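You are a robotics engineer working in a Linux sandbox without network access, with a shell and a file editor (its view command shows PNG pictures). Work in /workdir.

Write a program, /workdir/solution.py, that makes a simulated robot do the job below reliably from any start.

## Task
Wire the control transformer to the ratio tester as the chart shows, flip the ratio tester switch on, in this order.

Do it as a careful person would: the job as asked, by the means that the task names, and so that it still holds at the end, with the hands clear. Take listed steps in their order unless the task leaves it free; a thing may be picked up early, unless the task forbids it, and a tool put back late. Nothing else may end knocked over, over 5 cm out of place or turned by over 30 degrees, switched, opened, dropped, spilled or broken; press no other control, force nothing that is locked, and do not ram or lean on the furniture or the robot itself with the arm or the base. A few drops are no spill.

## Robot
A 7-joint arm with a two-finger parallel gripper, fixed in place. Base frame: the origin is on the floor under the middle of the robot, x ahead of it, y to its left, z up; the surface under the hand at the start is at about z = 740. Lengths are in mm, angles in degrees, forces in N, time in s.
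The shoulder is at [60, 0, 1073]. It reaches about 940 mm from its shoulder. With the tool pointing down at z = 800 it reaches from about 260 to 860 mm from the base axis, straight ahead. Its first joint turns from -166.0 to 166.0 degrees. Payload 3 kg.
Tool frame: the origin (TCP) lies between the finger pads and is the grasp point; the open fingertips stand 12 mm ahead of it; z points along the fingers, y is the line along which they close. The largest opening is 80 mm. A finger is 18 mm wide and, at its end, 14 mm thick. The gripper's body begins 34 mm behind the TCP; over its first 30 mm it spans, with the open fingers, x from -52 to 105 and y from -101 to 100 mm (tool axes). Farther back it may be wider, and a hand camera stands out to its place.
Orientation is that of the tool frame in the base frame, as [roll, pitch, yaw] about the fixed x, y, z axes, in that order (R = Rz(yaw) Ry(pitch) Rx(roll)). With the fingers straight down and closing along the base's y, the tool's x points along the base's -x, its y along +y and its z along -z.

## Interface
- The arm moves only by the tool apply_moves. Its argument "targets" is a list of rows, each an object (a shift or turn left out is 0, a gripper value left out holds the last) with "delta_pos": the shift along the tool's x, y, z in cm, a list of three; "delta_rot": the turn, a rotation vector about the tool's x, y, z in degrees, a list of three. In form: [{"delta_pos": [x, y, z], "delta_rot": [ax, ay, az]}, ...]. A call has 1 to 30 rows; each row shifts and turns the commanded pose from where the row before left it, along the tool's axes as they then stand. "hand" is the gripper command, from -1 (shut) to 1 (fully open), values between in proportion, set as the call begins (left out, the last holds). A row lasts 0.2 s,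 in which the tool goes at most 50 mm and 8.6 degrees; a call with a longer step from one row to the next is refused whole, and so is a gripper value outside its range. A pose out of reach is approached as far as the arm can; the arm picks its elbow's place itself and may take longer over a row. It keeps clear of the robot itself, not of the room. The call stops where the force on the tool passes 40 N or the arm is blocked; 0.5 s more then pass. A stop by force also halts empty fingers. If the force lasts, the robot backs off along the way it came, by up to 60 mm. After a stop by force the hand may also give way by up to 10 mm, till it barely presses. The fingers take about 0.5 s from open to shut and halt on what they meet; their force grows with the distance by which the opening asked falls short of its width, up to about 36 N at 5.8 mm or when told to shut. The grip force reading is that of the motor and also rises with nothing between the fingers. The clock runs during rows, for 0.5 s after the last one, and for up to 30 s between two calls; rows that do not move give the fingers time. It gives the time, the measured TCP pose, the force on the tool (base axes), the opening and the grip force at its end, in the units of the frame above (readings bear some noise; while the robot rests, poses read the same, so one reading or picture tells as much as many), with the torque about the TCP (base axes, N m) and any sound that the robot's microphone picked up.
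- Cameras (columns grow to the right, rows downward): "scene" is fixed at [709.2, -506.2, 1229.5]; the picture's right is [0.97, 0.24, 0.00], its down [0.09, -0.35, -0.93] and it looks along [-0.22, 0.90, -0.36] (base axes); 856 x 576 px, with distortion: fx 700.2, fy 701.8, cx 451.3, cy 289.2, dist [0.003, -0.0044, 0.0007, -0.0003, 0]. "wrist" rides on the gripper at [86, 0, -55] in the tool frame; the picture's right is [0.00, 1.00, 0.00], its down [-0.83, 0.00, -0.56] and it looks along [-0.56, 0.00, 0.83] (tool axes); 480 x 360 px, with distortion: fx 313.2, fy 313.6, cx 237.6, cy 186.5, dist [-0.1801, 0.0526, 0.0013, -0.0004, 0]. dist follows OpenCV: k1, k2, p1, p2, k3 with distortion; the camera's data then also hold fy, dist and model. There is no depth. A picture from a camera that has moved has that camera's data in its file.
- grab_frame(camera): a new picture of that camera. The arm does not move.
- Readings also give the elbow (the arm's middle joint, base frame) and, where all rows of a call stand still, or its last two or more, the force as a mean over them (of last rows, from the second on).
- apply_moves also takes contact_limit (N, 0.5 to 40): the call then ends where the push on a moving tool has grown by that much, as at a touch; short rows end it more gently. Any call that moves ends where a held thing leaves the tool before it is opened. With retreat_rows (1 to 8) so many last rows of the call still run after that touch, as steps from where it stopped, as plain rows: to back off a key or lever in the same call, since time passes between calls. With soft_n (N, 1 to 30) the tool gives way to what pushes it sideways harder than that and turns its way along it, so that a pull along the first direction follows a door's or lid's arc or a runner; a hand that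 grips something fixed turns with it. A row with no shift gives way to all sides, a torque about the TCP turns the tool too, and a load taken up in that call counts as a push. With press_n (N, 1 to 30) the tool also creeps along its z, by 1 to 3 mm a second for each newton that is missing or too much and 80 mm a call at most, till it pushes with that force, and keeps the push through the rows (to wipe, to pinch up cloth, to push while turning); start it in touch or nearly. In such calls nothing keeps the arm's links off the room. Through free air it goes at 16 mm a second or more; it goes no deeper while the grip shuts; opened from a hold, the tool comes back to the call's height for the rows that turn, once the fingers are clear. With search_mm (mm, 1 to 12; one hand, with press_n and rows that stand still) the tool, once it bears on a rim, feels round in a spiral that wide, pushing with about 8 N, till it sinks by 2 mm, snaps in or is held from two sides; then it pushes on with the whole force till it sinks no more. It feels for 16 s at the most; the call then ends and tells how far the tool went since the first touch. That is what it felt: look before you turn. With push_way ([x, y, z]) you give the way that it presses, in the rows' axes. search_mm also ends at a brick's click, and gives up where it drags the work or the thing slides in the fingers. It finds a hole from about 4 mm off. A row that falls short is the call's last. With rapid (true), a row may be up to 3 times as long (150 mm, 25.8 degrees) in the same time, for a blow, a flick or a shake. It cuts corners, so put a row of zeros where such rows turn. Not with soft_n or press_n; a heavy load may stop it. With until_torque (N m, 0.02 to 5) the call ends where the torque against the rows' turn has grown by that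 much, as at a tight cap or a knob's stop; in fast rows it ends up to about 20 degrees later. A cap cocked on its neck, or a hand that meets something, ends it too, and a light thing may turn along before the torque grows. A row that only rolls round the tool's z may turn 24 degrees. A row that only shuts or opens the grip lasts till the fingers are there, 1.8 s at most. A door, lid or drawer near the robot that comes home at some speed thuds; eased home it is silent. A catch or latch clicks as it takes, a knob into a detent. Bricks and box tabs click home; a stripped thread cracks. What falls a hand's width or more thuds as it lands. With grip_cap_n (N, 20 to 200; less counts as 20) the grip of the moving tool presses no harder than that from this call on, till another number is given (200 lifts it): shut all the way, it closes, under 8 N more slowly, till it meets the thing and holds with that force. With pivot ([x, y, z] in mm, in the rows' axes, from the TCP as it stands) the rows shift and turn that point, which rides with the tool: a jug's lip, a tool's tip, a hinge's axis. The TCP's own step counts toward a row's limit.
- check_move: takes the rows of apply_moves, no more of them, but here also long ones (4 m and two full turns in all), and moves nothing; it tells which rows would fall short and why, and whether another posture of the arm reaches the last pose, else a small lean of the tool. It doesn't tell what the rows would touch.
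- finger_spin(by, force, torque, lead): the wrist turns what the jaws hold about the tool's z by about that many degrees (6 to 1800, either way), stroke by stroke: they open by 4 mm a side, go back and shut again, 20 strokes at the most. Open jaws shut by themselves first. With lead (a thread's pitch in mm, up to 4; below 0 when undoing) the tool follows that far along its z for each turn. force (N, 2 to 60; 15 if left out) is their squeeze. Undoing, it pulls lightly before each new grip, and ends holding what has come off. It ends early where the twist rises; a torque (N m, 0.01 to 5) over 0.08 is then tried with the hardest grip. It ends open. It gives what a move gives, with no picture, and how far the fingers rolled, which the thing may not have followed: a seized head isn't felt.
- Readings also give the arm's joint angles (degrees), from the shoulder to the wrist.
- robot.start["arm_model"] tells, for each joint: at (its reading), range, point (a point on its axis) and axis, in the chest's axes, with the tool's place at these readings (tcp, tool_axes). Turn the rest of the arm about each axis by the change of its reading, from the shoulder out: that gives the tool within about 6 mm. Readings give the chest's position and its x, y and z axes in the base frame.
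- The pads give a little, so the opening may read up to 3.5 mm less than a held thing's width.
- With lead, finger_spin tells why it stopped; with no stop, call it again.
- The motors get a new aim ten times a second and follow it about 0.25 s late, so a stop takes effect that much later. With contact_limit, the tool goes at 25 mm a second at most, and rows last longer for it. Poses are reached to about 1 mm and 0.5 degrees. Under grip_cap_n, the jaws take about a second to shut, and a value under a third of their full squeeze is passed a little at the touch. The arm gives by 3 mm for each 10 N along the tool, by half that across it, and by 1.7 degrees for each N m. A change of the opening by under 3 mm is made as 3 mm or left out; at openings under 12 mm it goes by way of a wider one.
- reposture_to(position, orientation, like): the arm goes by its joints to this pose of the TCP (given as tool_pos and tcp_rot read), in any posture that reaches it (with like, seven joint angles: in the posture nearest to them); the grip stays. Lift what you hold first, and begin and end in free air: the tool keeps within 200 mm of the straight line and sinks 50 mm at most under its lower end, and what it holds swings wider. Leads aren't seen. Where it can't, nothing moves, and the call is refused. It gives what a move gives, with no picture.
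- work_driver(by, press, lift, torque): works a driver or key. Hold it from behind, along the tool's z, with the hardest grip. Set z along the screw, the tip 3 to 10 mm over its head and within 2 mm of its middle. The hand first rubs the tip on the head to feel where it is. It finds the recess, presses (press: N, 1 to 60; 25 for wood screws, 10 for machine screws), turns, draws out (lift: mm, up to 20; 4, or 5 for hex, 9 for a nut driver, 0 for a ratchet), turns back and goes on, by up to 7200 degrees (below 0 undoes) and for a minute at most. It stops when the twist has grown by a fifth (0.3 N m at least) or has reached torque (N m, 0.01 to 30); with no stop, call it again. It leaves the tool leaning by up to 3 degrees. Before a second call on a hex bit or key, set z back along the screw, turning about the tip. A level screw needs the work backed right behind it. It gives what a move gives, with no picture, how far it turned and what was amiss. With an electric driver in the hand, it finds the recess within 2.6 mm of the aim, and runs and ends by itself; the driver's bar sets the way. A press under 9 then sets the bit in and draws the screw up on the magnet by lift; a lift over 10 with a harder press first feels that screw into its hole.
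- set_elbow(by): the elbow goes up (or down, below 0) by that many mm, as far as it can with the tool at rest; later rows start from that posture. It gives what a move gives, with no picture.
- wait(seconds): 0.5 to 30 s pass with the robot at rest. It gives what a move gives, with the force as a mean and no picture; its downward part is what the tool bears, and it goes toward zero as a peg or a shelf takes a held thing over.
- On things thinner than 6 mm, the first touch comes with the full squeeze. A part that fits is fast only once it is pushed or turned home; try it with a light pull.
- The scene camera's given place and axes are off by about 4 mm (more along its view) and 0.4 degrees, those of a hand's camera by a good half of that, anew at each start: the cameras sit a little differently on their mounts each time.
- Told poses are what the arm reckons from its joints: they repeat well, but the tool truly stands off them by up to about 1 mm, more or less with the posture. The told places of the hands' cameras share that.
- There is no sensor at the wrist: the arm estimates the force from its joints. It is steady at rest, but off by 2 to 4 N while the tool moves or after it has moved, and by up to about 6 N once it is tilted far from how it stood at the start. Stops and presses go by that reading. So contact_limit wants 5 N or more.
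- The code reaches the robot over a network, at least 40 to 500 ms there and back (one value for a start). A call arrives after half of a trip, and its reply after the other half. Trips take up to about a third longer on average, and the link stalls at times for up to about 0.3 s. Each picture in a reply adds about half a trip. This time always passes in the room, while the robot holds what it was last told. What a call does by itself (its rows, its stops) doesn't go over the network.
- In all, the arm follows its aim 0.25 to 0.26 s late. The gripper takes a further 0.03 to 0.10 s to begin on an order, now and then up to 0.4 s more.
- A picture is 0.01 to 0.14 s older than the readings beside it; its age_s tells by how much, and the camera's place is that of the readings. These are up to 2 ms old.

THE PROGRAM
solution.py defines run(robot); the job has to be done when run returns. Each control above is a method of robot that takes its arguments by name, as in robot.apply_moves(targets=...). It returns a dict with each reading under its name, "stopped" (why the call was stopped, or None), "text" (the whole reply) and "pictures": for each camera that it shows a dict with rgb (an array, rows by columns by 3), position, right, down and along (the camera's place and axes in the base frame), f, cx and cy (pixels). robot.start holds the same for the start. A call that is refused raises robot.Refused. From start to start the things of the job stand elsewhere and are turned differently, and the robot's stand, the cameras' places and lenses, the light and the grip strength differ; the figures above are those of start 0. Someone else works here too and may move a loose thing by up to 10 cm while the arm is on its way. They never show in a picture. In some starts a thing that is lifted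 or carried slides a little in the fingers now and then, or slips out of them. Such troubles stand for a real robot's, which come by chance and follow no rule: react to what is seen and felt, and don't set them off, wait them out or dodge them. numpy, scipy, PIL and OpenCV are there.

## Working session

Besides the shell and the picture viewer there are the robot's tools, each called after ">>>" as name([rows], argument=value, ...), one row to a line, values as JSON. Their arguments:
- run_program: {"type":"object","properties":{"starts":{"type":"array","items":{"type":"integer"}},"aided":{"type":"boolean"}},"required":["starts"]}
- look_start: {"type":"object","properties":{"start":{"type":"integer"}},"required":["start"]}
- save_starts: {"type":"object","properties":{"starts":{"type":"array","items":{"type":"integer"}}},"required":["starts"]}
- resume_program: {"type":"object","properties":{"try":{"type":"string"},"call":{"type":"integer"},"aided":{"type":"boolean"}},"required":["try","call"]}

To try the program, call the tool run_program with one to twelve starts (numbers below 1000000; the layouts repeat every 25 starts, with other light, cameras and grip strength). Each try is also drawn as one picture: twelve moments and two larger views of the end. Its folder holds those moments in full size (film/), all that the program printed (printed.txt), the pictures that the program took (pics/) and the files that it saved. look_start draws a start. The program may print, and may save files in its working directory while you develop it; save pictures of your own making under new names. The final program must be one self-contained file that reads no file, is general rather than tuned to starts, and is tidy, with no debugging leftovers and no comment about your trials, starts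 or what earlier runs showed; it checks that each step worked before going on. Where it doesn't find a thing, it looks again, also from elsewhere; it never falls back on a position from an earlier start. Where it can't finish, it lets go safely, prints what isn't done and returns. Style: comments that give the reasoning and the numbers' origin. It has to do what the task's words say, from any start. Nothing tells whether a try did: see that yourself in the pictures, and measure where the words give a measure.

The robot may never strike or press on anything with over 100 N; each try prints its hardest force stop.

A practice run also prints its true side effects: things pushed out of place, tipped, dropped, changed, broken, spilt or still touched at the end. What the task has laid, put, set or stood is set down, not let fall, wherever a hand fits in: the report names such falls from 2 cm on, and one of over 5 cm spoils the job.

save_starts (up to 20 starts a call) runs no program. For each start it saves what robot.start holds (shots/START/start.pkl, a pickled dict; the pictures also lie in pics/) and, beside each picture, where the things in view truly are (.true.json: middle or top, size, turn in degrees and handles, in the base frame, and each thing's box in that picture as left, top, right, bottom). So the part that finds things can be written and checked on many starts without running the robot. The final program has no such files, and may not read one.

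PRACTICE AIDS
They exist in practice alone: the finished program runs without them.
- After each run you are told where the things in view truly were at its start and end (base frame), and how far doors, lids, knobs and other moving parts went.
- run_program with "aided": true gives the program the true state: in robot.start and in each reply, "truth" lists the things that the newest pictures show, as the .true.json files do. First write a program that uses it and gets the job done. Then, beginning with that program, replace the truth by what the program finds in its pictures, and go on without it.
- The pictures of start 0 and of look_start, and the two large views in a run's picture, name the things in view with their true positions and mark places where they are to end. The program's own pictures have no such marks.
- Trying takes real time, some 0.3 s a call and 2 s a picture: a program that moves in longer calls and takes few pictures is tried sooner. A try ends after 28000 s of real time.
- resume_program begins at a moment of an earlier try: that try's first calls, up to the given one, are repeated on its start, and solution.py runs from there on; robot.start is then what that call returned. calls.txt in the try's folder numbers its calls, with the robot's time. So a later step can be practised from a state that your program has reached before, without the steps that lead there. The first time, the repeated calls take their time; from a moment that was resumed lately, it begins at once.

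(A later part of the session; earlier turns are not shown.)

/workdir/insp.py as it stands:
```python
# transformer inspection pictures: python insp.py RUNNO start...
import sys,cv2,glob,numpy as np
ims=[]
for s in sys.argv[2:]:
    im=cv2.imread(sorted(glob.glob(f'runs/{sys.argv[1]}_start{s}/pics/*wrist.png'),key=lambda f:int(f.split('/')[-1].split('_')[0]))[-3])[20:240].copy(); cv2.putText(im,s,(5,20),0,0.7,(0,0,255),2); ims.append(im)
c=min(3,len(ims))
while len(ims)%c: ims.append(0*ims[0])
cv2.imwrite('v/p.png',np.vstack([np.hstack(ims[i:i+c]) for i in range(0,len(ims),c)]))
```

View /workdir/v/p.png

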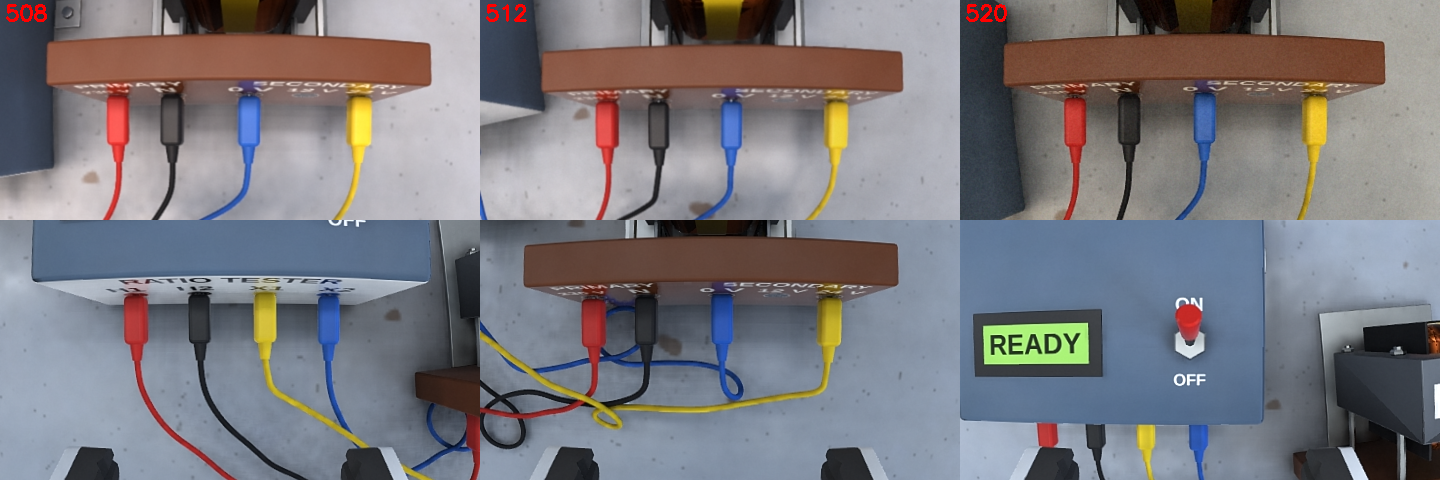

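>>> run_program(starts=[601,602,603,604,606,607,609,610,615,618,621,622])

```text
start 601: the program ran to its end; ended at 607 s after 415 calls; force stops 1, the hardest at 40 N; side effects: none; picture: runs/047_start601/film.png
truly, at the start (base frame, mm): red test lead middle [534.0, -48.0, 742.0]; red plug middle [567.0, 86.0, 746.0], turned -24.0 degrees; red plug middle [613.0, 65.0, 746.0], turned -24.0 degrees; black test lead middle [69.0, 530.0, 742.0]; black plug middle [72.0, 668.0, 746.0], turned -12.0 degrees; black plug middle [121.0, 658.0, 746.0], turned -12.0 degrees; yellow test lead middle [673.0, 40.0, 742.0]; yellow plug middle [732.0, 164.0, 746.0], turned -36.0 degrees; yellow plug middle [773.0, 135.0, 746.0], turned -36.0 degrees; blue test lead middle [181.0, 437.0, 742.0]; blue plug middle [217.0, 570.0, 746.0], turned -26.0 degrees; blue plug middle [262.0, 548.0, 746.0], turned -26.0 degrees; ratio tester switch middle [432.0, 460.0, 862.0], turned to -25.0 degrees (shut -25.0, open 25.0); control transformer middle [539.0, 271.0, 802.0], turned -64.0 degrees
truly, at the end (base frame, mm): red test lead middle [286.0, 346.0, 766.0]; red plug middle [426.0, 298.0, 790.0], turned -64.0 degrees; red plug middle [312.0, 503.0, 790.0], turned -46.0 degrees; black test lead middle [307.0, 322.0, 765.0]; black plug middle [441.0, 268.0, 790.0], turned -64.0 degrees; black plug middle [341.0, 475.0, 790.0], turned -45.0 degrees; yellow test lead middle [350.0, 259.0, 774.0]; yellow plug middle [492.0, 166.0, 790.0], turned -64.0 degrees; yellow plug middle [369.0, 447.0, 790.0], turned -45.0 degrees; blue test lead middle [337.0, 273.0, 767.0]; blue plug middle [461.0, 226.0, 790.0], turned -64.0 degrees; blue plug middle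 [396.0, 417.0, 790.0], turned -45.0 degrees; ratio tester switch middle [445.0, 473.0, 862.0], turned to 25.0 degrees (shut -25.0, open 25.0); control transformer middle [539.0, 271.0, 802.0], turned -64.0 degrees
truly, parts that move: ratio tester switch turns from -25 (shut) to 25 (open) degrees: -25 at the start, -25 to 25 on the way, 25 at the end
Done: all four leads are connected and the tester is switched on.

start 602: the program ran to its end; ended at 887 s after 529 calls; force stops 0; side effects: none; picture: runs/047_start602/film.png
truly, at the start (base frame, mm): red test lead middle [556.0, 115.0, 742.0]; red plug middle [608.0, 243.0, 746.0], turned -33.0 degrees; red plug middle [650.0, 216.0, 746.0], turned -33.0 degrees; black test lead middle [175.0, 669.0, 742.0]; black plug middle [243.0, 738.0, 746.0], turned -9.0 degrees; black plug middle [292.0, 730.0, 746.0], turned -9.0 degrees; yellow test lead middle [579.0, -86.0, 742.0]; yellow plug middle [588.0, 52.0, 746.0], turned -14.0 degrees; yellow plug middle [637.0, 39.0, 746.0], turned -14.0 degrees; blue test lead middle [121.0, 520.0, 742.0]; blue plug middle [174.0, 647.0, 746.0], turned -33.0 degrees; blue plug middle [216.0, 620.0, 746.0], turned -33.0 degrees; ratio tester switch middle [396.0, 495.0, 862.0], turned to -25.0 degrees (shut -25.0, open 25.0); control transformer middle [547.0, 384.0, 802.0], turned -43.0 degrees
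truly, at the end (base frame, mm): red test lead middle [271.0, 366.0, 764.0]; red plug middle [277.0, 538.0, 790.0], turned -45.0 degrees; red plug middle [433.0, 368.0, 790.0], turned -43.0 degrees; black test lead middle [320.0, 370.0, 775.0]; black plug middle [306.0, 510.0, 790.0], turned -44.0 degrees; black plug middle [458.0, 345.0, 790.0], turned -43.0 degrees; yellow test lead middle [368.0, 306.0, 777.0]; yellow plug middle [542.0, 269.0, 790.0], turned -43.0 degrees; yellow plug middle [333.0, 482.0, 790.0], turned -45.0 degrees; blue test lead middle [351.0, 309.0, 764.0]; blue plug middle [491.0, 314.0, 790.0], turned -43.0 degrees; blue plug middle [362.0, 454.0, 790.0], turned -45.0 degrees; ratio tester switch middle [410.0, 509.0, 862.0], turned to 25.0 degrees (shut -25.0, open 25.0); control transformer middle [547.0, 384.0, 802.0], turned -43.0 degrees
truly, parts that move: ratio tester switch turns from -25 (shut) to 25 (open) degrees: -25 at the start, -25 to 25 on the way, 25 at the end
Trying again: the black plug has slid in the fingers.
Done: all four leads are connected and the tester is switched on.

start 603: the program ran to its end; ended at 818 s after 499 calls; force stops 0; side effects: none; picture: runs/047_start603/film.png
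truly, at the start (base frame, mm): red test lead middle [383.0, -224.0, 742.0]; red plug middle [516.0, -190.0, 746.0], turned -86.0 degrees; red plug middle [520.0, -240.0, 746.0], turned -86.0 degrees; black test lead middle [558.0, 402.0, 744.0]; black plug middle [677.0, 467.0, 746.0], turned -74.0 degrees; black plug middle [697.0, 420.0, 746.0], turned -73.0 degrees; yellow test lead middle [502.0, -294.0, 742.0]; yellow plug middle [643.0, -310.0, 746.0], turned -118.0 degrees; yellow plug middle [619.0, -354.0, 746.0], turned -118.0 degrees; blue test lead middle [452.0, 372.0, 742.0]; blue plug middle [586.0, 404.0, 746.0], turned -87.0 degrees; blue plug middle [589.0, 354.0, 746.0], turned -85.0 degrees; ratio tester switch middle [631.0, 170.0, 862.0], turned to -25.0 degrees (shut -25.0, open 25.0)
truly, at the end (base frame, mm): red test lead middle [477.0, 161.0, 773.0]; red plug middle [574.0, 34.0, 790.0], turned -98.0 degrees; red plug middle [576.0, 285.0, 790.0], turned -90.0 degrees; black test lead middle [490.0, 125.0, 770.0]; black plug middle [576.0, 245.0, 790.0], turned -90.0 degrees; black plug middle [570.0, 0.0, 790.0], turned 82.0 degrees; yellow test lead middle [470.0, 49.0, 773.0]; yellow plug middle [555.0, -113.0, 790.0], turned -98.0 degrees; yellow plug middle [577.0, 205.0, 790.0], turned -91.0 degrees; blue test lead middle [483.0, 49.0, 775.0]; blue plug middle [577.0, 165.0, 790.0], turned -90.0 degrees; blue plug middle [564.0, -45.0, 790.0], turned -98.0 degrees; ratio tester switch middle [650.0, 170.0, 862.0], turned to 25.0 degrees (shut -25.0, open 25.0); control transformer middle [652.0, -51.0, 802.0], turned -98.0 degrees
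truly, parts that move: ratio tester switch turns from -25 (shut) to 25 (open) degrees: -25 at the start, -25 to 25 on the way, 25 at the end
Trying again: the lead has slipped out of the fingers.
Done: all four leads are connected and the tester is switched on.

start 604: the program ran to its end; ended at 686 s after 452 calls; force stops 0; side effects: none; picture: runs/047_start604/film.png
truly, at the start (base frame, mm): red test lead middle [547.0, -274.0, 742.0]; red plug middle [664.0, -241.0, 746.0], turned -62.0 degrees; red plug middle [688.0, -285.0, 746.0], turned -62.0 degrees; black test lead middle [554.0, 508.0, 742.0]; black plug middle [682.0, 557.0, 746.0], turned -79.0 degrees; black plug middle [692.0, 508.0, 746.0], turned -79.0 degrees; yellow test lead middle [342.0, -377.0, 742.0]; yellow plug middle [452.0, -294.0, 746.0], turned -64.0 degrees; yellow plug middle [474.0, -339.0, 746.0], turned -64.0 degrees; blue test lead middle [389.0, 279.0, 742.0]; blue plug middle [518.0, 329.0, 746.0], turned -79.0 degrees; blue plug middle [527.0, 280.0, 746.0], turned -79.0 degrees; ratio tester switch middle [631.0, 170.0, 862.0], turned to -25.0 degrees (shut -25.0, open 25.0); control transformer middle [611.0, -11.0, 802.0], turned -96.0 degrees
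truly, at the end (base frame, mm): red test lead middle [446.0, 154.0, 778.0]; red plug middle [530.0, 72.0, 790.0], turned -96.0 degrees; red plug middle [576.0, 285.0, 790.0], turned -90.0 degrees; black test lead middle [463.0, 157.0, 763.0]; black plug middle [528.0, 38.0, 790.0], turned -96.0 degrees; black plug middle [576.0, 245.0, 790.0], turned -90.0 degrees; yellow test lead middle [448.0, 76.0, 775.0]; yellow plug middle [516.0, -75.0, 790.0], turned -97.0 degrees; yellow plug middle [577.0, 205.0, 790.0], turned -90.0 degrees; blue test lead middle [445.0, 96.0, 762.0]; blue plug middle [523.0, -7.0, 790.0], turned -97.0 degrees; blue plug middle [577.0, 165.0, 790.0], turned -90.0 degrees; ratio tester switch middle [650.0, 170.0, 862.0], turned to 25.0 degrees (shut -25.0, open 25.0); control transformer middle [611.0, -11.0, 802.0], turned -96.0 degrees
truly, parts that move: ratio tester switch turns from -25 (shut) to 25 (open) degrees: -25 at the start, -25 to 25 on the way, 25 at the end
Done: all four leads are connected and the tester is switched on.

start 606: the program ran to its end; ended at 690 s after 432 calls; force stops 0; side effects: none; picture: runs/047_start606/film.png
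truly, at the start (base frame, mm): red test lead middle [714.0, 264.0, 742.0]; red plug middle [772.0, 373.0, 746.0], turned -17.0 degrees; red plug middle [820.0, 358.0, 746.0], turned -17.0 degrees; black test lead middle [-2.0, 721.0, 742.0]; black plug middle [111.0, 799.0, 746.0], turned -66.0 degrees; black plug middle [132.0, 753.0, 746.0], turned -66.0 degrees; yellow test lead middle [567.0, 102.0, 742.0]; yellow plug middle [672.0, 191.0, 746.0], turned -61.0 degrees; yellow plug middle [697.0, 147.0, 746.0], turned -61.0 degrees; blue test lead middle [70.0, 604.0, 742.0]; blue plug middle [201.0, 646.0, 746.0], turned -83.0 degrees; blue plug middle [208.0, 596.0, 746.0], turned -83.0 degrees; ratio tester switch middle [432.0, 601.0, 862.0], turned to -25.0 degrees (shut -25.0, open 25.0); control transformer middle [563.0, 449.0, 802.0], turned -67.0 degrees
truly, at the end (base frame, mm): red test lead middle [315.0, 493.0, 767.0]; red plug middle [453.0, 482.0, 790.0], turned -67.0 degrees; red plug middle [312.0, 644.0, 790.0], turned -46.0 degrees; black test lead middle [318.0, 474.0, 762.0]; black plug middle [467.0, 451.0, 790.0], turned -67.0 degrees; black plug middle [341.0, 616.0, 790.0], turned -45.0 degrees; yellow test lead middle [358.0, 411.0, 775.0]; yellow plug middle [369.0, 588.0, 790.0], turned -45.0 degrees; blue test lead middle [347.0, 426.0, 762.0]; blue plug middle [485.0, 409.0, 790.0], turned -67.0 degrees; blue plug middle [397.0, 559.0, 790.0], turned -45.0 degrees; ratio tester switch middle [445.0, 615.0, 862.0], turned to 25.0 degrees (shut -25.0, open 25.0); control transformer middle [563.0, 449.0, 802.0], turned -67.0 degrees
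truly, parts that move: ratio tester switch turns from -25 (shut) to 25 (open) degrees: -25 at the start, -25 to 25 on the way, 25 at the end
Done: all four leads are connected and the tester is switched on.

start 607: the program ran to its end; ended at 675 s after 474 calls; force stops 0; side effects: none; picture: runs/047_start607/film.png
truly, at the start (base frame, mm): red test lead middle [705.0, 57.0, 744.0]; red plug middle [708.0, 198.0, 747.0], turned -12.0 degrees; red plug middle [757.0, 183.0, 747.0], turned -11.0 degrees; black test lead middle [63.0, 582.0, 742.0]; black plug middle [114.0, 710.0, 746.0], turned -32.0 degrees; black plug middle [157.0, 683.0, 746.0], turned -32.0 degrees; yellow test lead middle [734.0, 97.0, 743.0]; yellow plug middle [838.0, 188.0, 746.0], turned -60.0 degrees; yellow plug middle [863.0, 145.0, 746.0], turned -57.0 degrees; blue test lead middle [221.0, 473.0, 742.0]; blue plug middle [303.0, 584.0, 746.0], turned -47.0 degrees; blue plug middle [337.0, 548.0, 746.0], turned -47.0 degrees; ratio tester switch middle [502.0, 531.0, 862.0], turned to -25.0 degrees (shut -25.0, open 25.0)
truly, at the end (base frame, mm): red test lead middle [353.0, 408.0, 775.0]; red plug middle [490.0, 412.0, 790.0], turned -74.0 degrees; red plug middle [383.0, 574.0, 790.0], turned -45.0 degrees; black test lead middle [358.0, 412.0, 763.0]; black plug middle [499.0, 379.0, 790.0], turned -75.0 degrees; black plug middle [411.0, 545.0, 790.0], turned -45.0 degrees; yellow test lead middle [400.0, 355.0, 774.0]; yellow plug middle [530.0, 269.0, 790.0], turned -74.0 degrees; yellow plug middle [439.0, 517.0, 790.0], turned -45.0 degrees; blue test lead middle [379.0, 351.0, 761.0]; blue plug middle [468.0, 489.0, 790.0], turned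 -45.0 degrees; blue plug middle [511.0, 335.0, 790.0], turned -74.0 degrees; ratio tester switch middle [516.0, 544.0, 862.0], turned to 25.0 degrees (shut -25.0, open 25.0); control transformer middle [595.0, 365.0, 802.0], turned -74.0 degrees
truly, parts that move: ratio tester switch turns from -25 (shut) to 25 (open) degrees: -25 at the start, -25 to 25 on the way, 25 at the end
Done: all four leads are connected and the tester is switched on.

start 609: the program ran to its end; ended at 616 s after 432 calls; force stops 0; side effects: none; picture: runs/047_start609/film.png
truly, at the start (base frame, mm): red test lead middle [686.0, 133.0, 742.0]; red plug middle [716.0, 268.0, 746.0], turned -23.0 degrees; red plug middle [762.0, 248.0, 746.0], turned -23.0 degrees; black test lead middle [164.0, 725.0, 742.0]; black plug middle [278.0, 803.0, 746.0], turned -66.0 degrees; black plug middle [298.0, 757.0, 746.0], turned -66.0 degrees; yellow test lead middle [751.0, 71.0, 742.0]; yellow plug middle [794.0, 203.0, 746.0], turned -28.0 degrees; yellow plug middle [838.0, 179.0, 746.0], turned -28.0 degrees; blue test lead middle [303.0, 541.0, 742.0]; blue plug middle [312.0, 679.0, 746.0], turned -14.0 degrees; blue plug middle [361.0, 667.0, 746.0], turned -14.0 degrees; ratio tester switch middle [538.0, 566.0, 862.0], turned to -25.0 degrees (shut -25.0, open 25.0)
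truly, at the end (base frame, mm): red test lead middle [436.0, 435.0, 772.0]; red plug middle [585.0, 449.0, 790.0], turned -36.0 degrees; red plug middle [418.0, 609.0, 790.0], turned -45.0 degrees; black test lead middle [463.0, 433.0, 766.0]; black plug middle [613.0, 430.0, 790.0], turned -37.0 degrees; black plug middle [447.0, 581.0, 790.0], turned -45.0 degrees; yellow test lead middle [531.0, 387.0, 775.0]; yellow plug middle [705.0, 363.0, 790.0], turned -37.0 degrees; yellow plug middle [474.0, 552.0, 790.0], turned -45.0 degrees; blue test lead middle [511.0, 397.0, 769.0]; blue plug middle [503.0, 525.0, 790.0], turned -44.0 degrees; blue plug middle [651.0, 403.0, 790.0], turned -37.0 degrees; ratio tester switch middle [551.0, 580.0, 862.0], turned to 25.0 degrees (shut -25.0, open 25.0); control transformer middle [698.0, 478.0, 802.0], turned -36.0 degrees
truly, parts that move: ratio tester switch turns from -25 (shut) to 25 (open) degrees: -25 at the start, -25 to 25 on the way, 25 at the end
Done: all four leads are connected and the tester is switched on.

start 610: the program ran to its end; ended at 582 s after 397 calls; force stops 0; side effects: none; picture: runs/047_start610/film.png
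truly, at the start (base frame, mm): red test lead middle [523.0, 137.0, 742.0]; red plug middle [528.0, 275.0, 746.0], turned -12.0 degrees; red plug middle [577.0, 264.0, 746.0], turned -12.0 degrees; black test lead middle [18.0, 659.0, 742.0]; black plug middle [58.0, 791.0, 746.0], turned -27.0 degrees; black plug middle [102.0, 768.0, 746.0], turned -27.0 degrees; yellow test lead middle [729.0, 123.0, 742.0]; yellow plug middle [730.0, 261.0, 746.0], turned -11.0 degrees; yellow plug middle [779.0, 252.0, 746.0], turned -11.0 degrees; blue test lead middle [44.0, 551.0, 740.0]; blue plug middle [111.0, 672.0, 746.0], turned -40.0 degrees; blue plug middle [150.0, 640.0, 746.0], turned -40.0 degrees; ratio tester switch middle [396.0, 637.0, 862.0], turned to -25.0 degrees (shut -25.0, open 25.0); control transformer middle [500.0, 483.0, 802.0], turned -36.0 degrees
truly, at the end (base frame, mm): red test lead middle [254.0, 503.0, 776.0]; red plug middle [388.0, 454.0, 790.0], turned -36.0 degrees; red plug middle [276.0, 680.0, 790.0], turned -45.0 degrees; black test lead middle [295.0, 486.0, 770.0]; black plug middle [415.0, 434.0, 790.0], turned -36.0 degrees; black plug middle [305.0, 652.0, 790.0], turned -45.0 degrees; yellow test lead middle [353.0, 432.0, 776.0]; yellow plug middle [508.0, 368.0, 790.0], turned -36.0 degrees; yellow plug middle [333.0, 624.0, 790.0], turned -45.0 degrees; blue test lead middle [338.0, 437.0, 768.0]; blue plug middle [453.0, 408.0, 790.0], turned -36.0 degrees; blue plug middle [362.0, 595.0, 790.0], turned -45.0 degrees; ratio tester switch middle [410.0, 650.0, 862.0], turned to 25.0 degrees (shut -25.0, open 25.0); control transformer middle [500.0, 483.0, 802.0], turned -36.0 degrees
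truly, parts that move: ratio tester switch turns from -25 (shut) to 25 (open) degrees: -25 at the start, -25 to 25 on the way, 25 at the end
Done: all four leads are connected and the tester is switched on.

start 615: the program ran to its end; ended at 541 s after 397 calls; force stops 0; side effects: none; picture: runs/047_start615/film.png
truly, at the start (base frame, mm): red test lead middle [568.0, -23.0, 742.0]; red plug middle [646.0, 91.0, 746.0], turned -44.0 degrees; red plug middle [681.0, 56.0, 746.0], turned -44.0 degrees; black test lead middle [208.0, 642.0, 742.0]; black plug middle [284.0, 757.0, 746.0], turned -44.0 degrees; black plug middle [320.0, 723.0, 746.0], turned -44.0 degrees; yellow test lead middle [708.0, 68.0, 742.0]; yellow plug middle [750.0, 195.0, 746.0], turned -69.0 degrees; yellow plug middle [768.0, 148.0, 746.0], turned -69.0 degrees; blue test lead middle [162.0, 435.0, 742.0]; blue plug middle [252.0, 540.0, 746.0], turned -51.0 degrees; blue plug middle [284.0, 501.0, 746.0], turned -51.0 degrees; ratio tester switch middle [502.0, 460.0, 862.0], turned to -25.0 degrees (shut -25.0, open 25.0)
truly, at the end (base frame, mm): red test lead middle [352.0, 360.0, 765.0]; red plug middle [495.0, 350.0, 790.0], turned -61.0 degrees; red plug middle [383.0, 503.0, 790.0], turned -45.0 degrees; black test lead middle [371.0, 340.0, 763.0]; black plug middle [512.0, 321.0, 790.0], turned -61.0 degrees; black plug middle [411.0, 474.0, 790.0], turned -45.0 degrees; yellow test lead middle [424.0, 287.0, 772.0]; yellow plug middle [569.0, 222.0, 790.0], turned -61.0 degrees; yellow plug middle [439.0, 446.0, 790.0], turned -45.0 degrees; blue test lead middle [406.0, 286.0, 763.0]; blue plug middle [535.0, 281.0, 790.0], turned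 -61.0 degrees; blue plug middle [467.0, 418.0, 790.0], turned -45.0 degrees; ratio tester switch middle [516.0, 473.0, 862.0], turned to 25.0 degrees (shut -25.0, open 25.0); control transformer middle [609.0, 330.0, 802.0], turned -60.0 degrees
truly, parts that move: ratio tester switch turns from -25 (shut) to 25 (open) degrees: -25 at the start, -25 to 25 on the way, 25 at the end
Done: all four leads are connected and the tester is switched on.

start 618: the program ran to its end; ended at 691 s after 401 calls; force stops 0; side effects: none; picture: runs/047_start618/film.png
truly, at the start (base frame, mm): red test lead middle [475.0, 102.0, 742.0]; red plug middle [559.0, 211.0, 746.0], turned -48.0 degrees; red plug middle [592.0, 174.0, 746.0], turned -48.0 degrees; black test lead middle [59.0, 765.0, 742.0]; black plug middle [174.0, 841.0, 746.0], turned -67.0 degrees; black plug middle [194.0, 795.0, 746.0], turned -67.0 degrees; yellow test lead middle [612.0, 287.0, 742.0]; yellow plug middle [743.0, 327.0, 746.0], turned -83.0 degrees; yellow plug middle [749.0, 278.0, 746.0], turned -83.0 degrees; blue test lead middle [130.0, 467.0, 742.0]; blue plug middle [176.0, 597.0, 746.0], turned -30.0 degrees; blue plug middle [220.0, 572.0, 746.0], turned -30.0 degrees; ratio tester switch middle [396.0, 566.0, 862.0], turned to -25.0 degrees (shut -25.0, open 25.0)
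truly, at the end (base frame, mm): red test lead middle [256.0, 475.0, 764.0]; red plug middle [406.0, 471.0, 790.0], turned -76.0 degrees; red plug middle [277.0, 609.0, 790.0], turned -45.0 degrees; black test lead middle [263.0, 449.0, 765.0]; black plug middle [415.0, 438.0, 790.0], turned -76.0 degrees; black plug middle [305.0, 580.0, 790.0], turned -45.0 degrees; yellow test lead middle [353.0, 386.0, 778.0]; yellow plug middle [443.0, 327.0, 790.0], turned -76.0 degrees; yellow plug middle [333.0, 553.0, 790.0], turned 135.0 degrees; blue test lead middle [291.0, 403.0, 762.0]; blue plug middle [425.0, 393.0, 790.0], turned -76.0 degrees; blue plug middle [362.0, 524.0, 790.0], turned -45.0 degrees; ratio tester switch middle [410.0, 579.0, 862.0], turned to 25.0 degrees (shut -25.0, open 25.0); control transformer middle [510.0, 421.0, 802.0], turned -76.0 degrees
truly, parts that move: ratio tester switch turns from -25 (shut) to 25 (open) degrees: -25 at the start, -25 to 25 on the way, 25 at the end
Done: all four leads are connected and the tester is switched on.

start 621: the program ran to its end; ended at 757 s after 497 calls; force stops 0; side effects: none; picture: runs/047_start621/film.png
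truly, at the start (base frame, mm): red test lead middle [751.0, 101.0, 746.0]; red plug middle [757.0, 237.0, 746.0], turned -13.0 degrees; red plug middle [806.0, 225.0, 746.0], turned -13.0 degrees; black test lead middle [-50.0, 605.0, 742.0]; black plug middle [71.0, 672.0, 746.0], turned -72.0 degrees; black plug middle [87.0, 624.0, 746.0], turned -72.0 degrees; yellow test lead middle [587.0, 61.0, 742.0]; yellow plug middle [718.0, 104.0, 746.0], turned -82.0 degrees; yellow plug middle [724.0, 54.0, 746.0], turned -82.0 degrees; blue test lead middle [204.0, 560.0, 742.0]; blue plug middle [227.0, 696.0, 746.0], turned -20.0 degrees; blue plug middle [274.0, 679.0, 746.0], turned -20.0 degrees; ratio tester switch middle [432.0, 460.0, 862.0], turned to -25.0 degrees (shut -25.0, open 25.0)
truly, at the end (base frame, mm): red test lead middle [317.0, 354.0, 768.0]; red plug middle [458.0, 359.0, 790.0], turned -57.0 degrees; red plug middle [312.0, 503.0, 790.0], turned -45.0 degrees; black test lead middle [327.0, 333.0, 765.0]; black plug middle [477.0, 331.0, 790.0], turned -57.0 degrees; black plug middle [340.0, 474.0, 790.0], turned -45.0 degrees; yellow test lead middle [379.0, 278.0, 774.0]; yellow plug middle [539.0, 235.0, 790.0], turned -57.0 degrees; yellow plug middle [368.0, 446.0, 789.0], turned -45.0 degrees; blue test lead middle [359.0, 305.0, 763.0]; blue plug middle [502.0, 292.0, 790.0], turned -57.0 degrees; blue plug middle [396.0, 418.0, 790.0], turned -45.0 degrees; ratio tester switch middle [445.0, 473.0, 862.0], turned to 25.0 degrees (shut -25.0, open 25.0); control transformer middle [573.0, 346.0, 802.0], turned -56.0 degrees
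truly, parts that move: ratio tester switch turns from -25 (shut) to 25 (open) degrees: -25 at the start, -25 to 25 on the way, 25 at the end
Trying again: the fingers did not get hold of the yellow lead.
Done: all four leads are connected and the tester is switched on.

start 622: the program ran to its end; ended at 696 s after 431 calls; force stops 0; side effects: none; picture: runs/047_start622/film.png
truly, at the start (base frame, mm): red test lead middle [512.0, 84.0, 742.0]; red plug middle [515.0, 222.0, 746.0], turned -11.0 degrees; red plug middle [564.0, 212.0, 746.0], turned -11.0 degrees; black test lead middle [-65.0, 625.0, 742.0]; black plug middle [17.0, 736.0, 746.0], turned -47.0 degrees; black plug middle [51.0, 699.0, 746.0], turned -47.0 degrees; yellow test lead middle [580.0, 22.0, 742.0]; yellow plug middle [606.0, 157.0, 746.0], turned -21.0 degrees; yellow plug middle [652.0, 139.0, 746.0], turned -21.0 degrees; blue test lead middle [150.0, 616.0, 742.0]; blue plug middle [160.0, 753.0, 746.0], turned -15.0 degrees; blue plug middle [209.0, 741.0, 746.0], turned -15.0 degrees; ratio tester switch middle [396.0, 566.0, 862.0], turned to -25.0 degrees (shut -25.0, open 25.0)
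truly, at the end (base frame, mm): red test lead middle [296.0, 479.0, 767.0]; red plug middle [453.0, 497.0, 790.0], turned -56.0 degrees; red plug middle [277.0, 609.0, 790.0], turned -45.0 degrees; black test lead middle [317.0, 446.0, 769.0]; black plug middle [473.0, 469.0, 790.0], turned -56.0 degrees; black plug middle [305.0, 581.0, 790.0], turned -45.0 degrees; yellow test lead middle [361.0, 385.0, 774.0]; yellow plug middle [537.0, 375.0, 790.0], turned -56.0 degrees; yellow plug middle [334.0, 553.0, 790.0], turned -45.0 degrees; blue test lead middle [365.0, 394.0, 773.0]; blue plug middle [362.0, 524.0, 790.0], turned -45.0 degrees; blue plug middle [498.0, 431.0, 790.0], turned -56.0 degrees; ratio tester switch middle [410.0, 579.0, 862.0], turned to 25.0 degrees (shut -25.0, open 25.0); control transformer middle [568.0, 486.0, 802.0], turned -55.0 degrees
truly, parts that move: ratio tester switch turns from -25 (shut) to 25 (open) degrees: -25 at the start, -25 to 25 on the way, 25 at the end
Done: all four leads are connected and the tester is switched on.
```

```bash
cd /workdir && cmp solution.py final_046.py && echo same && python insp.py 047 606; ls; wc solution.py
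```

```text
same
__pycache__
base.py
build.sh
chk.py
cs.py
cur.py
e1.py
e2.py
e3.py
e4.py
e5.py
ed.py
exp1.py
exp2.py
final.sh
final_027.py
final_031.py
final_046.py
insp.py
kin.py
lg.py
lp.py
mkexp.sh
mkpush.sh
mkres.sh
pics
rp.py
runs
shots
solution.py
src
src_016
src_017
src_020
src_021
src_025
src_027
src_031
src_046
start0
t1.py
t10.py
t11.py
t12.py
t13.py
t14.py
t15.py
t16.py
t2.py
t20.py
t21.py
t22.py
t23.py
t24.py
t25.py
t26.py
t27.py
t28.py
t29.py
t3.py
t30.py
t31.py
t32.py
t33.py
t34.py
t35.py
t36.py
t4.py
t5.py
t6.py
t7.py
t8.py
t9.py
tools.py
tv.py
v
xs.py
 1648 10799 87890 solution.py
```

View /workdir/v/p.png

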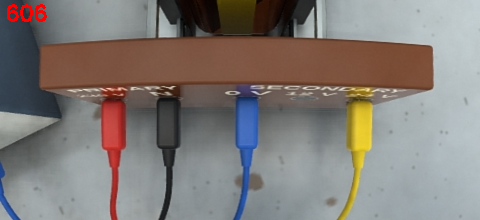

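```bash
cd /workdir && cat cs.py insp.py; ls runs | tail -30; python cs.py 047_start601 | tail -30
```

```text
# compact call list: python cs.py RUNFOLDER
import sys
rows=[l.split() for l in open(f'/workdir/runs/{sys.argv[1]}/calls.txt')]
t=0;out=[];g=0
for r in rows:
    try: n=int(r[0]); tt=float(r[1])
    except: continue
    nm={'apply_moves':'a','check_move':'c','grab_frame':'G'}.get(r[3],r[3])
    if nm=='c': t=tt; continue
    out.append((f'\n#{g} {n}@{tt:.0f} G' if nm=='G' else nm+(f'{tt-t:.1f}' if nm=='a' else ''))); t=tt
    g+=nm=='G'
s=' '.join(out)
print('\n'.join(l for l in s.split('\n') if len(l.split())>6)); print(g)
# transformer inspection pictures: python insp.py RUNNO start...
import sys,cv2,glob,numpy as np
ims=[]
for s in sys.argv[2:]:
    im=cv2.imread(sorted(glob.glob(f'runs/{sys.argv[1]}_start{s}/pics/*wrist.png'),key=lambda f:int(f.split('/')[-1].split('_')[0]))[-3])[20:240].copy(); cv2.putText(im,s,(5,20),0,0.7,(0,0,255),2); ims.append(im)
c=min(3,len(ims))
while len(ims)%c: ims.append(0*ims[0])
cv2.imwrite('v/p.png',np.vstack([np.hstack(ims[i:i+c]) for i in range(0,len(ims),c)]))
040_start83
041_start108
042_start412
043_start412
044_start83
045_start412
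046_start500
046_start508
046_start511
046_start512
046_start513
046_start514
046_start516
046_start517
046_start519
046_start520
046_start523
046_start524
047_start601
047_start602
047_start603
047_start604
047_start606
047_start607
047_start609
047_start610
047_start615
047_start618
047_start621
047_start622
#9 38@31 G a1.0 a1.5 a1.7 reposture_to a2.0 a1.4 a1.3 a1.0 a0.7 
#11 53@59 G a3.3 a1.0 a1.0 a0.7 a2.0 a1.6 a1.5 a1.6 a1.7 a0.8 a0.9 a1.6 a2.5 
#15 77@87 G a1.3 a1.5 reposture_to a4.3 
#16 91@98 G a1.0 a1.4 a1.3 a1.0 a0.8 
#18 102@130 G a3.5 a0.9 a1.0 a0.8 a2.0 a1.6 a1.3 a1.4 a0.8 a1.0 a2.0 a0.7 a1.2 a1.0 reposture_to a2.4 
#23 144@168 G a1.1 a1.4 a1.4 a0.9 a0.8 
#25 155@192 G a3.4 a0.8 a1.0 a0.7 a2.0 a1.6 a1.3 a1.2 a0.8 a0.9 a1.6 a2.4 
#30 188@226 G a2.3 a1.2 a1.4 a0.9 a0.8 
#32 199@261 G a3.4 a1.0 a1.0 a0.7 a2.0 a1.6 a1.4 a1.3 a1.6 a0.7 a1.3 a1.7 a2.3 
#37 238@297 G a1.8 a1.3 a1.6 reposture_to a4.3 a1.4 a1.4 a0.9 a0.8 
#39 253@332 G a3.4 a1.0 a0.9 a0.8 a1.8 a1.5 a1.4 a0.8 a1.4 a1.6 a0.8 a2.2 a2.2 reposture_to a2.8 
#44 286@372 G a1.0 a1.3 a1.5 reposture_to a2.1 a1.5 a1.4 a0.9 a0.9 
#46 301@414 G a3.5 a0.8 a1.0 a0.7 a2.0 a1.6 a1.3 a1.4 a0.8 a0.9 a1.8 a2.6 
#51 334@446 G a1.0 a2.1 a1.4 a1.0 a0.8 
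#53 345@475 G a3.3 a0.7 a1.0 a0.8 a1.9 a1.6 a1.4 a1.1 a0.8 a1.7 a1.8 a2.4 
#54 359@493 G a1.3 a1.5 reposture_to a2.7 
#58 376@515 G a1.1 a1.2 a1.5 reposture_to a3.0 a1.5 a1.3 a1.0 a0.8 
#60 391@565 G a3.4 a0.9 a1.0 a0.8 a1.7 a1.6 a1.2 a0.7 a1.3 a1.6 a6.5 
#64 409@597 G a1.9 a1.0 a3.5 a1.4 a1.7 
66
```

```bash
cd /workdir && ls runs/047_start601; cat runs/047_start601/printed.txt; head -5 runs/047_start601/calls.txt; grep -i -n "stop\|force" runs/047_start601/calls.txt | head -20
```

```text
calls.txt
film
film.png
pics
printed.txt
solution.py
Done: all four leads are connected and the tester is switched on.
1 0.1 s grab_frame
2 2.1 s apply_moves
3 2.1 s grab_frame
4 4.3 s apply_moves
5 4.3 s grab_frame
```

```bash
cd /workdir && grep -n -i "open(\|imwrite\|pickle\|truth\|np.load\|np.save\|trial\|start [0-9]\|earlier run\|debug" solution.py; grep -n "^import\|^from\|print(" solution.py; python -m pyflakes solution.py 2>&1 | head; sed -n 1,80p solution.py
```

```text
954:        trial = Instrument(instrument.model, pose)
955:        free = [socket for socket in trial.sockets if socket not in instrument.plugged]
956:        found = {socket: find_socket(view, trial, socket) for socket in free}
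957:        seen = [(trial.sockets[socket], trial.local(one[0])) for socket, one in found.items() if one and one[1] > 0.3]
963:            pose = [*trial.point(offset, np.median(points[:, 1] - ls), 0)[:2], pose[2] - np.degrees(slope)]
9:import functools
10:import itertools
11:from collections import namedtuple
13:import cv2
14:import numpy as np
15:from scipy.spatial.transform import Rotation
1630:                print(f"While letting go, {trouble}.")
1632:        print("Not done: " + "; ".join(left + ["the tester is not switched on"]) + ".")
1642:            print("Done: all four leads are connected and the tester is switched on.")
1645:            print(f"Trying again: {trouble}.")
python3.13: No module named pyflakes
"""Wires a control transformer to a ratio tester with four test leads and switches the tester on.

The wrist camera finds the two instruments and the plugs. Each plug is pinched by its sides, carried
round the front of the instruments, lined up on its socket from a close picture and pushed in till it
snaps. Only when all eight plugs are seen to be home is the switch pushed over.

Lengths are in mm, angles in degrees, forces in N. A "local" frame has f ahead, l to the left and z up.
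"""
import functools
import itertools
from collections import namedtuple

import cv2
import numpy as np
from scipy.spatial.transform import Rotation

# ---------------------------------------------------------------------------------------------------
# The job and its things. Sizes were measured in calibrated wrist pictures; places are always looked for.
# ---------------------------------------------------------------------------------------------------

# The chart "RATIO TEST T120": lead colour -> (tester socket, transformer socket).
CHART = {"red": ("H1", "230 V"), "black": ("H2", "N"), "yellow": ("X1", "24 V"), "blue": ("X2", "0 V")}

TABLE = 740.0               # height of the bench top
SOCKET_Z = TABLE + 50.0     # both socket rows
PLUG_Z = TABLE + 6.5        # axis of a lying plug, whose body is 13 mm square
PLUG_NOSE = 13.0            # from a plug's middle to its body's front, which meets the panel when home
PLUG_TIP = 27.0             # ... and to the tip of its pin
PLUG_BODY = 30.0            # length of the body, which tapers into the cable behind that
LEAD_LENGTH = 430.0         # from plug to plug

# Instruments as boxes (f0, f1, l0, l1, top) about the middle of the socket panel, f pointing inwards.
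# The first box is the one that is recognised by its paint.
TESTER = dict(name="tester", paint="slate", painted_front=False,
              sockets={"H1": 60.0, "H2": 20.0, "X1": -20.0, "X2": -60.0},
              boxes=[(0, 170, -98, 98, TABLE + 100),       # case
                     (32, 68, -62, -48, TABLE + 131),      # switch lever, either way
                     (70, 100, -120, 120, TABLE + 8),      # bolted feet
                     (280, 480, -360, 90, TABLE + 300)])   # the chart on its stand behind it
TRANSFORMER = dict(name="transformer", paint="brown", painted_front=True,
                   sockets={"230 V": 74.0, "N": 40.0, "0 V": -6.0, "12 V": -40.0, "24 V": -74.0},
                   boxes=[(0, 20, -95, 95, TABLE + 96),    # terminal panel
                          (20, 140, -45, 45, TABLE + 100), # coil
                          (63, 113, -50, 50, TABLE + 124), # core
                          (20, 150, -66, 66, TABLE + 5)])  # base plate
LEVER = (50.0, -55.0, TABLE + 102)      # the switch's pivot in the tester's frame


class Trouble(Exception):
    """A step did not work; the caller looks again and retries."""


# ---------------------------------------------------------------------------------------------------
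# Geometry
# ---------------------------------------------------------------------------------------------------

UP = np.array([0.0, 0.0, 1.0])


def turn(axis, degrees):
    """Rotation matrix about a unit axis."""
    x, y, z = axis
    cross = np.array([[0, -z, y], [z, 0, -x], [-y, x, 0]])
    angle = np.radians(degrees)
    return np.eye(3) + np.sin(angle) * cross + (1 - np.cos(angle)) * cross @ cross


def way(heading):
    """Level unit vector(s) for heading(s)."""
    angle = np.radians(heading)
    return np.stack([np.cos(angle), np.sin(angle), np.zeros_like(angle)], -1)


def heading_of(vector):
    return float(np.degrees(np.arctan2(vector[1], vector[0])))


def wrap(angle):
    return (angle + 180.0) % 360.0 - 180.0
```

```bash
cd /workdir && grep -n "stopped\|apply_moves" solution.py; sed -n 1560,1648p solution.py
```

```text
761:            self.reading = self.robot.apply_moves(targets=self.rows(path), **options)
767:        through = (not self.reading["stopped"] and "out of reach" not in self.reading["text"]
791:        return bool(self.reading["stopped"])
797:            raise Trouble(f"the hand was stopped ({self.reading['stopped'] or 'short of its aim'})")
802:            raise Trouble(f"the hand was stopped ({self.reading['stopped']})")
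849:            if not self.reading["stopped"]:
1171:        touched = self.arm.pose.at[2] < CLEAR_Z - 5 or self.arm.reading["stopped"]
1497:                stopped = self.arm.try_move(home.backed(gap), step=2)
1499:                if "snap" in self.arm.sounds or stopped or push > 30 or self.gap(home) < -3:
                self.reseat(instrument, socket, gap)

    def reseat(self, instrument, socket, gap):
        """Grips a plug that stands out of its socket and pushes it home; if none is there, it is missing again."""
        home = self.socket_pose(instrument.point(0, instrument.sockets[socket], SOCKET_Z), instrument.heading,
                                self.roll_for(instrument, socket), USUAL_HOLD, 0)
        grip = home.backed(gap)
        above = grip.moved(24 * grip.frame[:, 2])
        self.arm.travel(above.raised(CLEAR_Z), opening=20)
        self.arm.move(above, step=24)
        self.arm.move(grip, step=5)
        if self.arm.grip(0) < 11:       # nothing, or only cables
            instrument.plugged.remove(socket)
            self.leave_plug()
            raise Trouble(f"there is no plug in socket {socket}")
        self.push_home(home)
        self.leave_plug()

    # ----- the switch -----

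    def lever_lean(self):
        """How far the lever's red knob is seen ahead of its pivot: about -10 mm for off and 10 mm for on."""
        f, l, z = LEVER
        self.arm.travel(Pose(self.tester.point(f - 47, l, TABLE + 190), self.tester.heading, 30), opening=80)
        spots = grid(np.arange(-25, 26), np.arange(-15, 16), [0])
        red = paint(self.arm.picture().colours(place(spots + [f, l, z + 22], self.tester.pose[None])[0]), "red")
        if red.sum() < 30:      # the knob covers about 130 square mm
            raise Trouble("the switch is not in sight")
        return red @ spots[:, 0] / red.sum()

    def switch_on(self):
        """Pushes the lever over with the shut fingers' edge, 16 mm above its pivot."""
        f, l, z = LEVER
        # The fingers meet the lever with the TCP 27 mm short of the pivot, it clicks over at 14 mm and
        # comes to its stop at 7 mm.
        for short in (9, 6, 3):
            if self.lever_lean() > 4:
                break
            end = Pose(self.tester.point(f - short, l, z + 28), self.tester.heading, 0)
            start = end.backed(38 - short)
            self.arm.travel(start.raised(CLEAR_Z + 10), opening=0)
            self.arm.move(start, step=15)
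            self.arm.try_move(end, step=2)
            self.arm.move(end.backed(12), end.backed(12).raised(CLEAR_Z + 30), step=20)
        else:
            raise Trouble("the switch did not go over")

    def work(self):
        """Does the steps that are left, in their order."""
        if self.tester is None:
            self.calibrate()
            self.find_instruments()
        else:
            self.put_away()
            self.refind_transformer()
        while self.missing():
            self.connect(self.next_lead())
        self.refind_transformer()
        for instrument in self.instruments:
            self.inspect(instrument)
        self.switch_on()

    def give_up(self):
        """Empties the hand, takes it clear and tells what is left."""
        steps = (self.put_away, self.let_go) if self.tester else ()     # till it is found, the hand only looks
        for step in steps:
            try:
                step()
                break
            except Trouble as trouble:
                print(f"While letting go, {trouble}.")
        left = [f"the {colour} lead is not in socket {socket}" for colour, socket in self.missing()]
        print("Not done: " + "; ".join(left + ["the tester is not switched on"]) + ".")


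def run(robot):
    """Works till the job is done, or till twenty setbacks in a row have brought no further plug home."""
    job = Job(robot)
    fewest, setbacks = len(job.missing()), 0
    while setbacks < 20:
        try:
            job.work()
            print("Done: all four leads are connected and the tester is switched on.")
            return
        except Trouble as trouble:
            print(f"Trying again: {trouble}.")
        setbacks = 1 if len(job.missing()) < fewest else setbacks + 1
        fewest = min(fewest, len(job.missing()))
    job.give_up()
```

View /workdir/runs/047_start601/film.png

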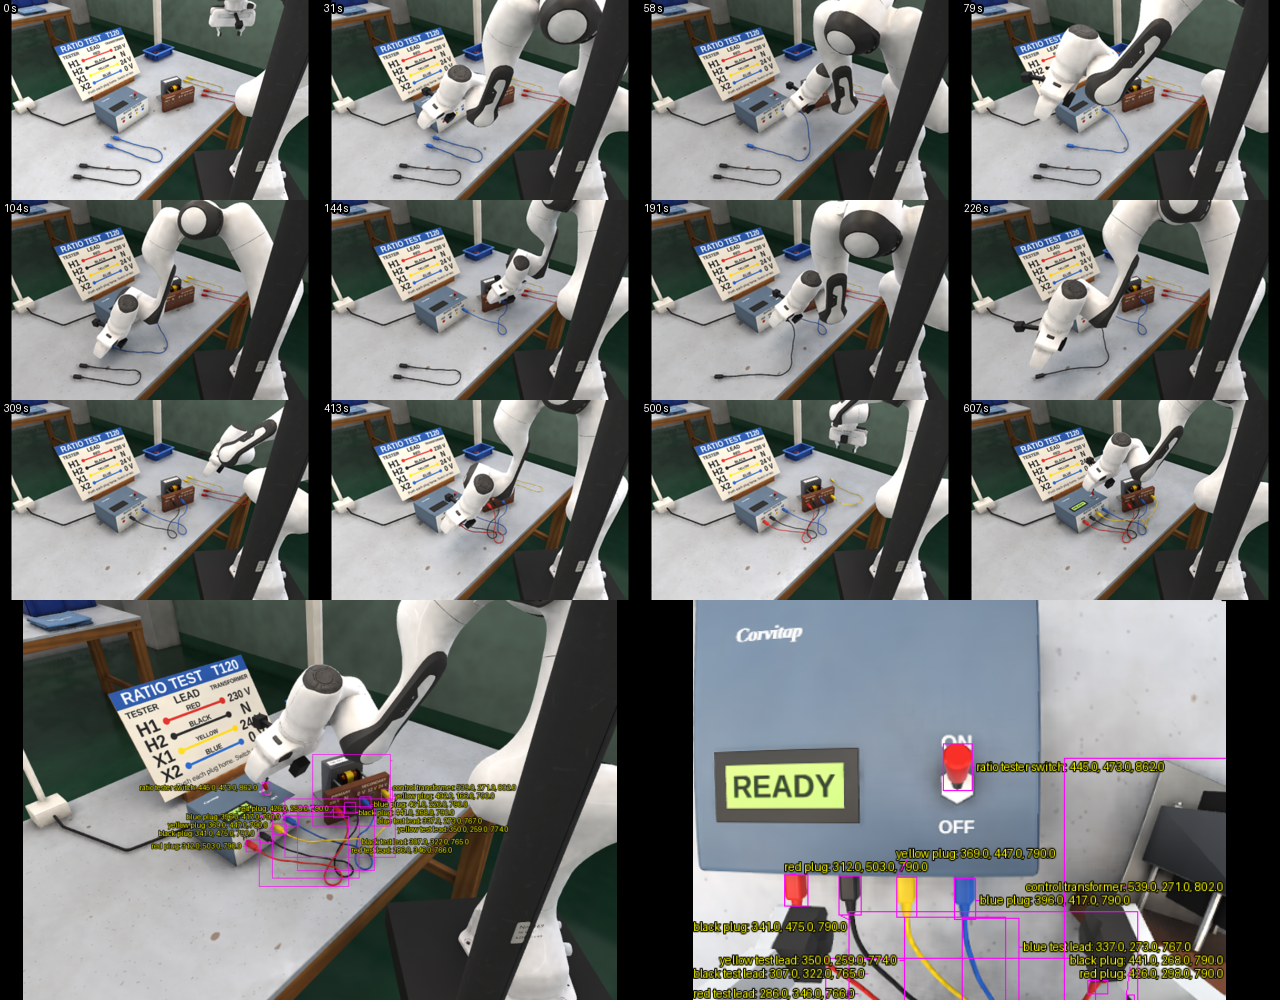

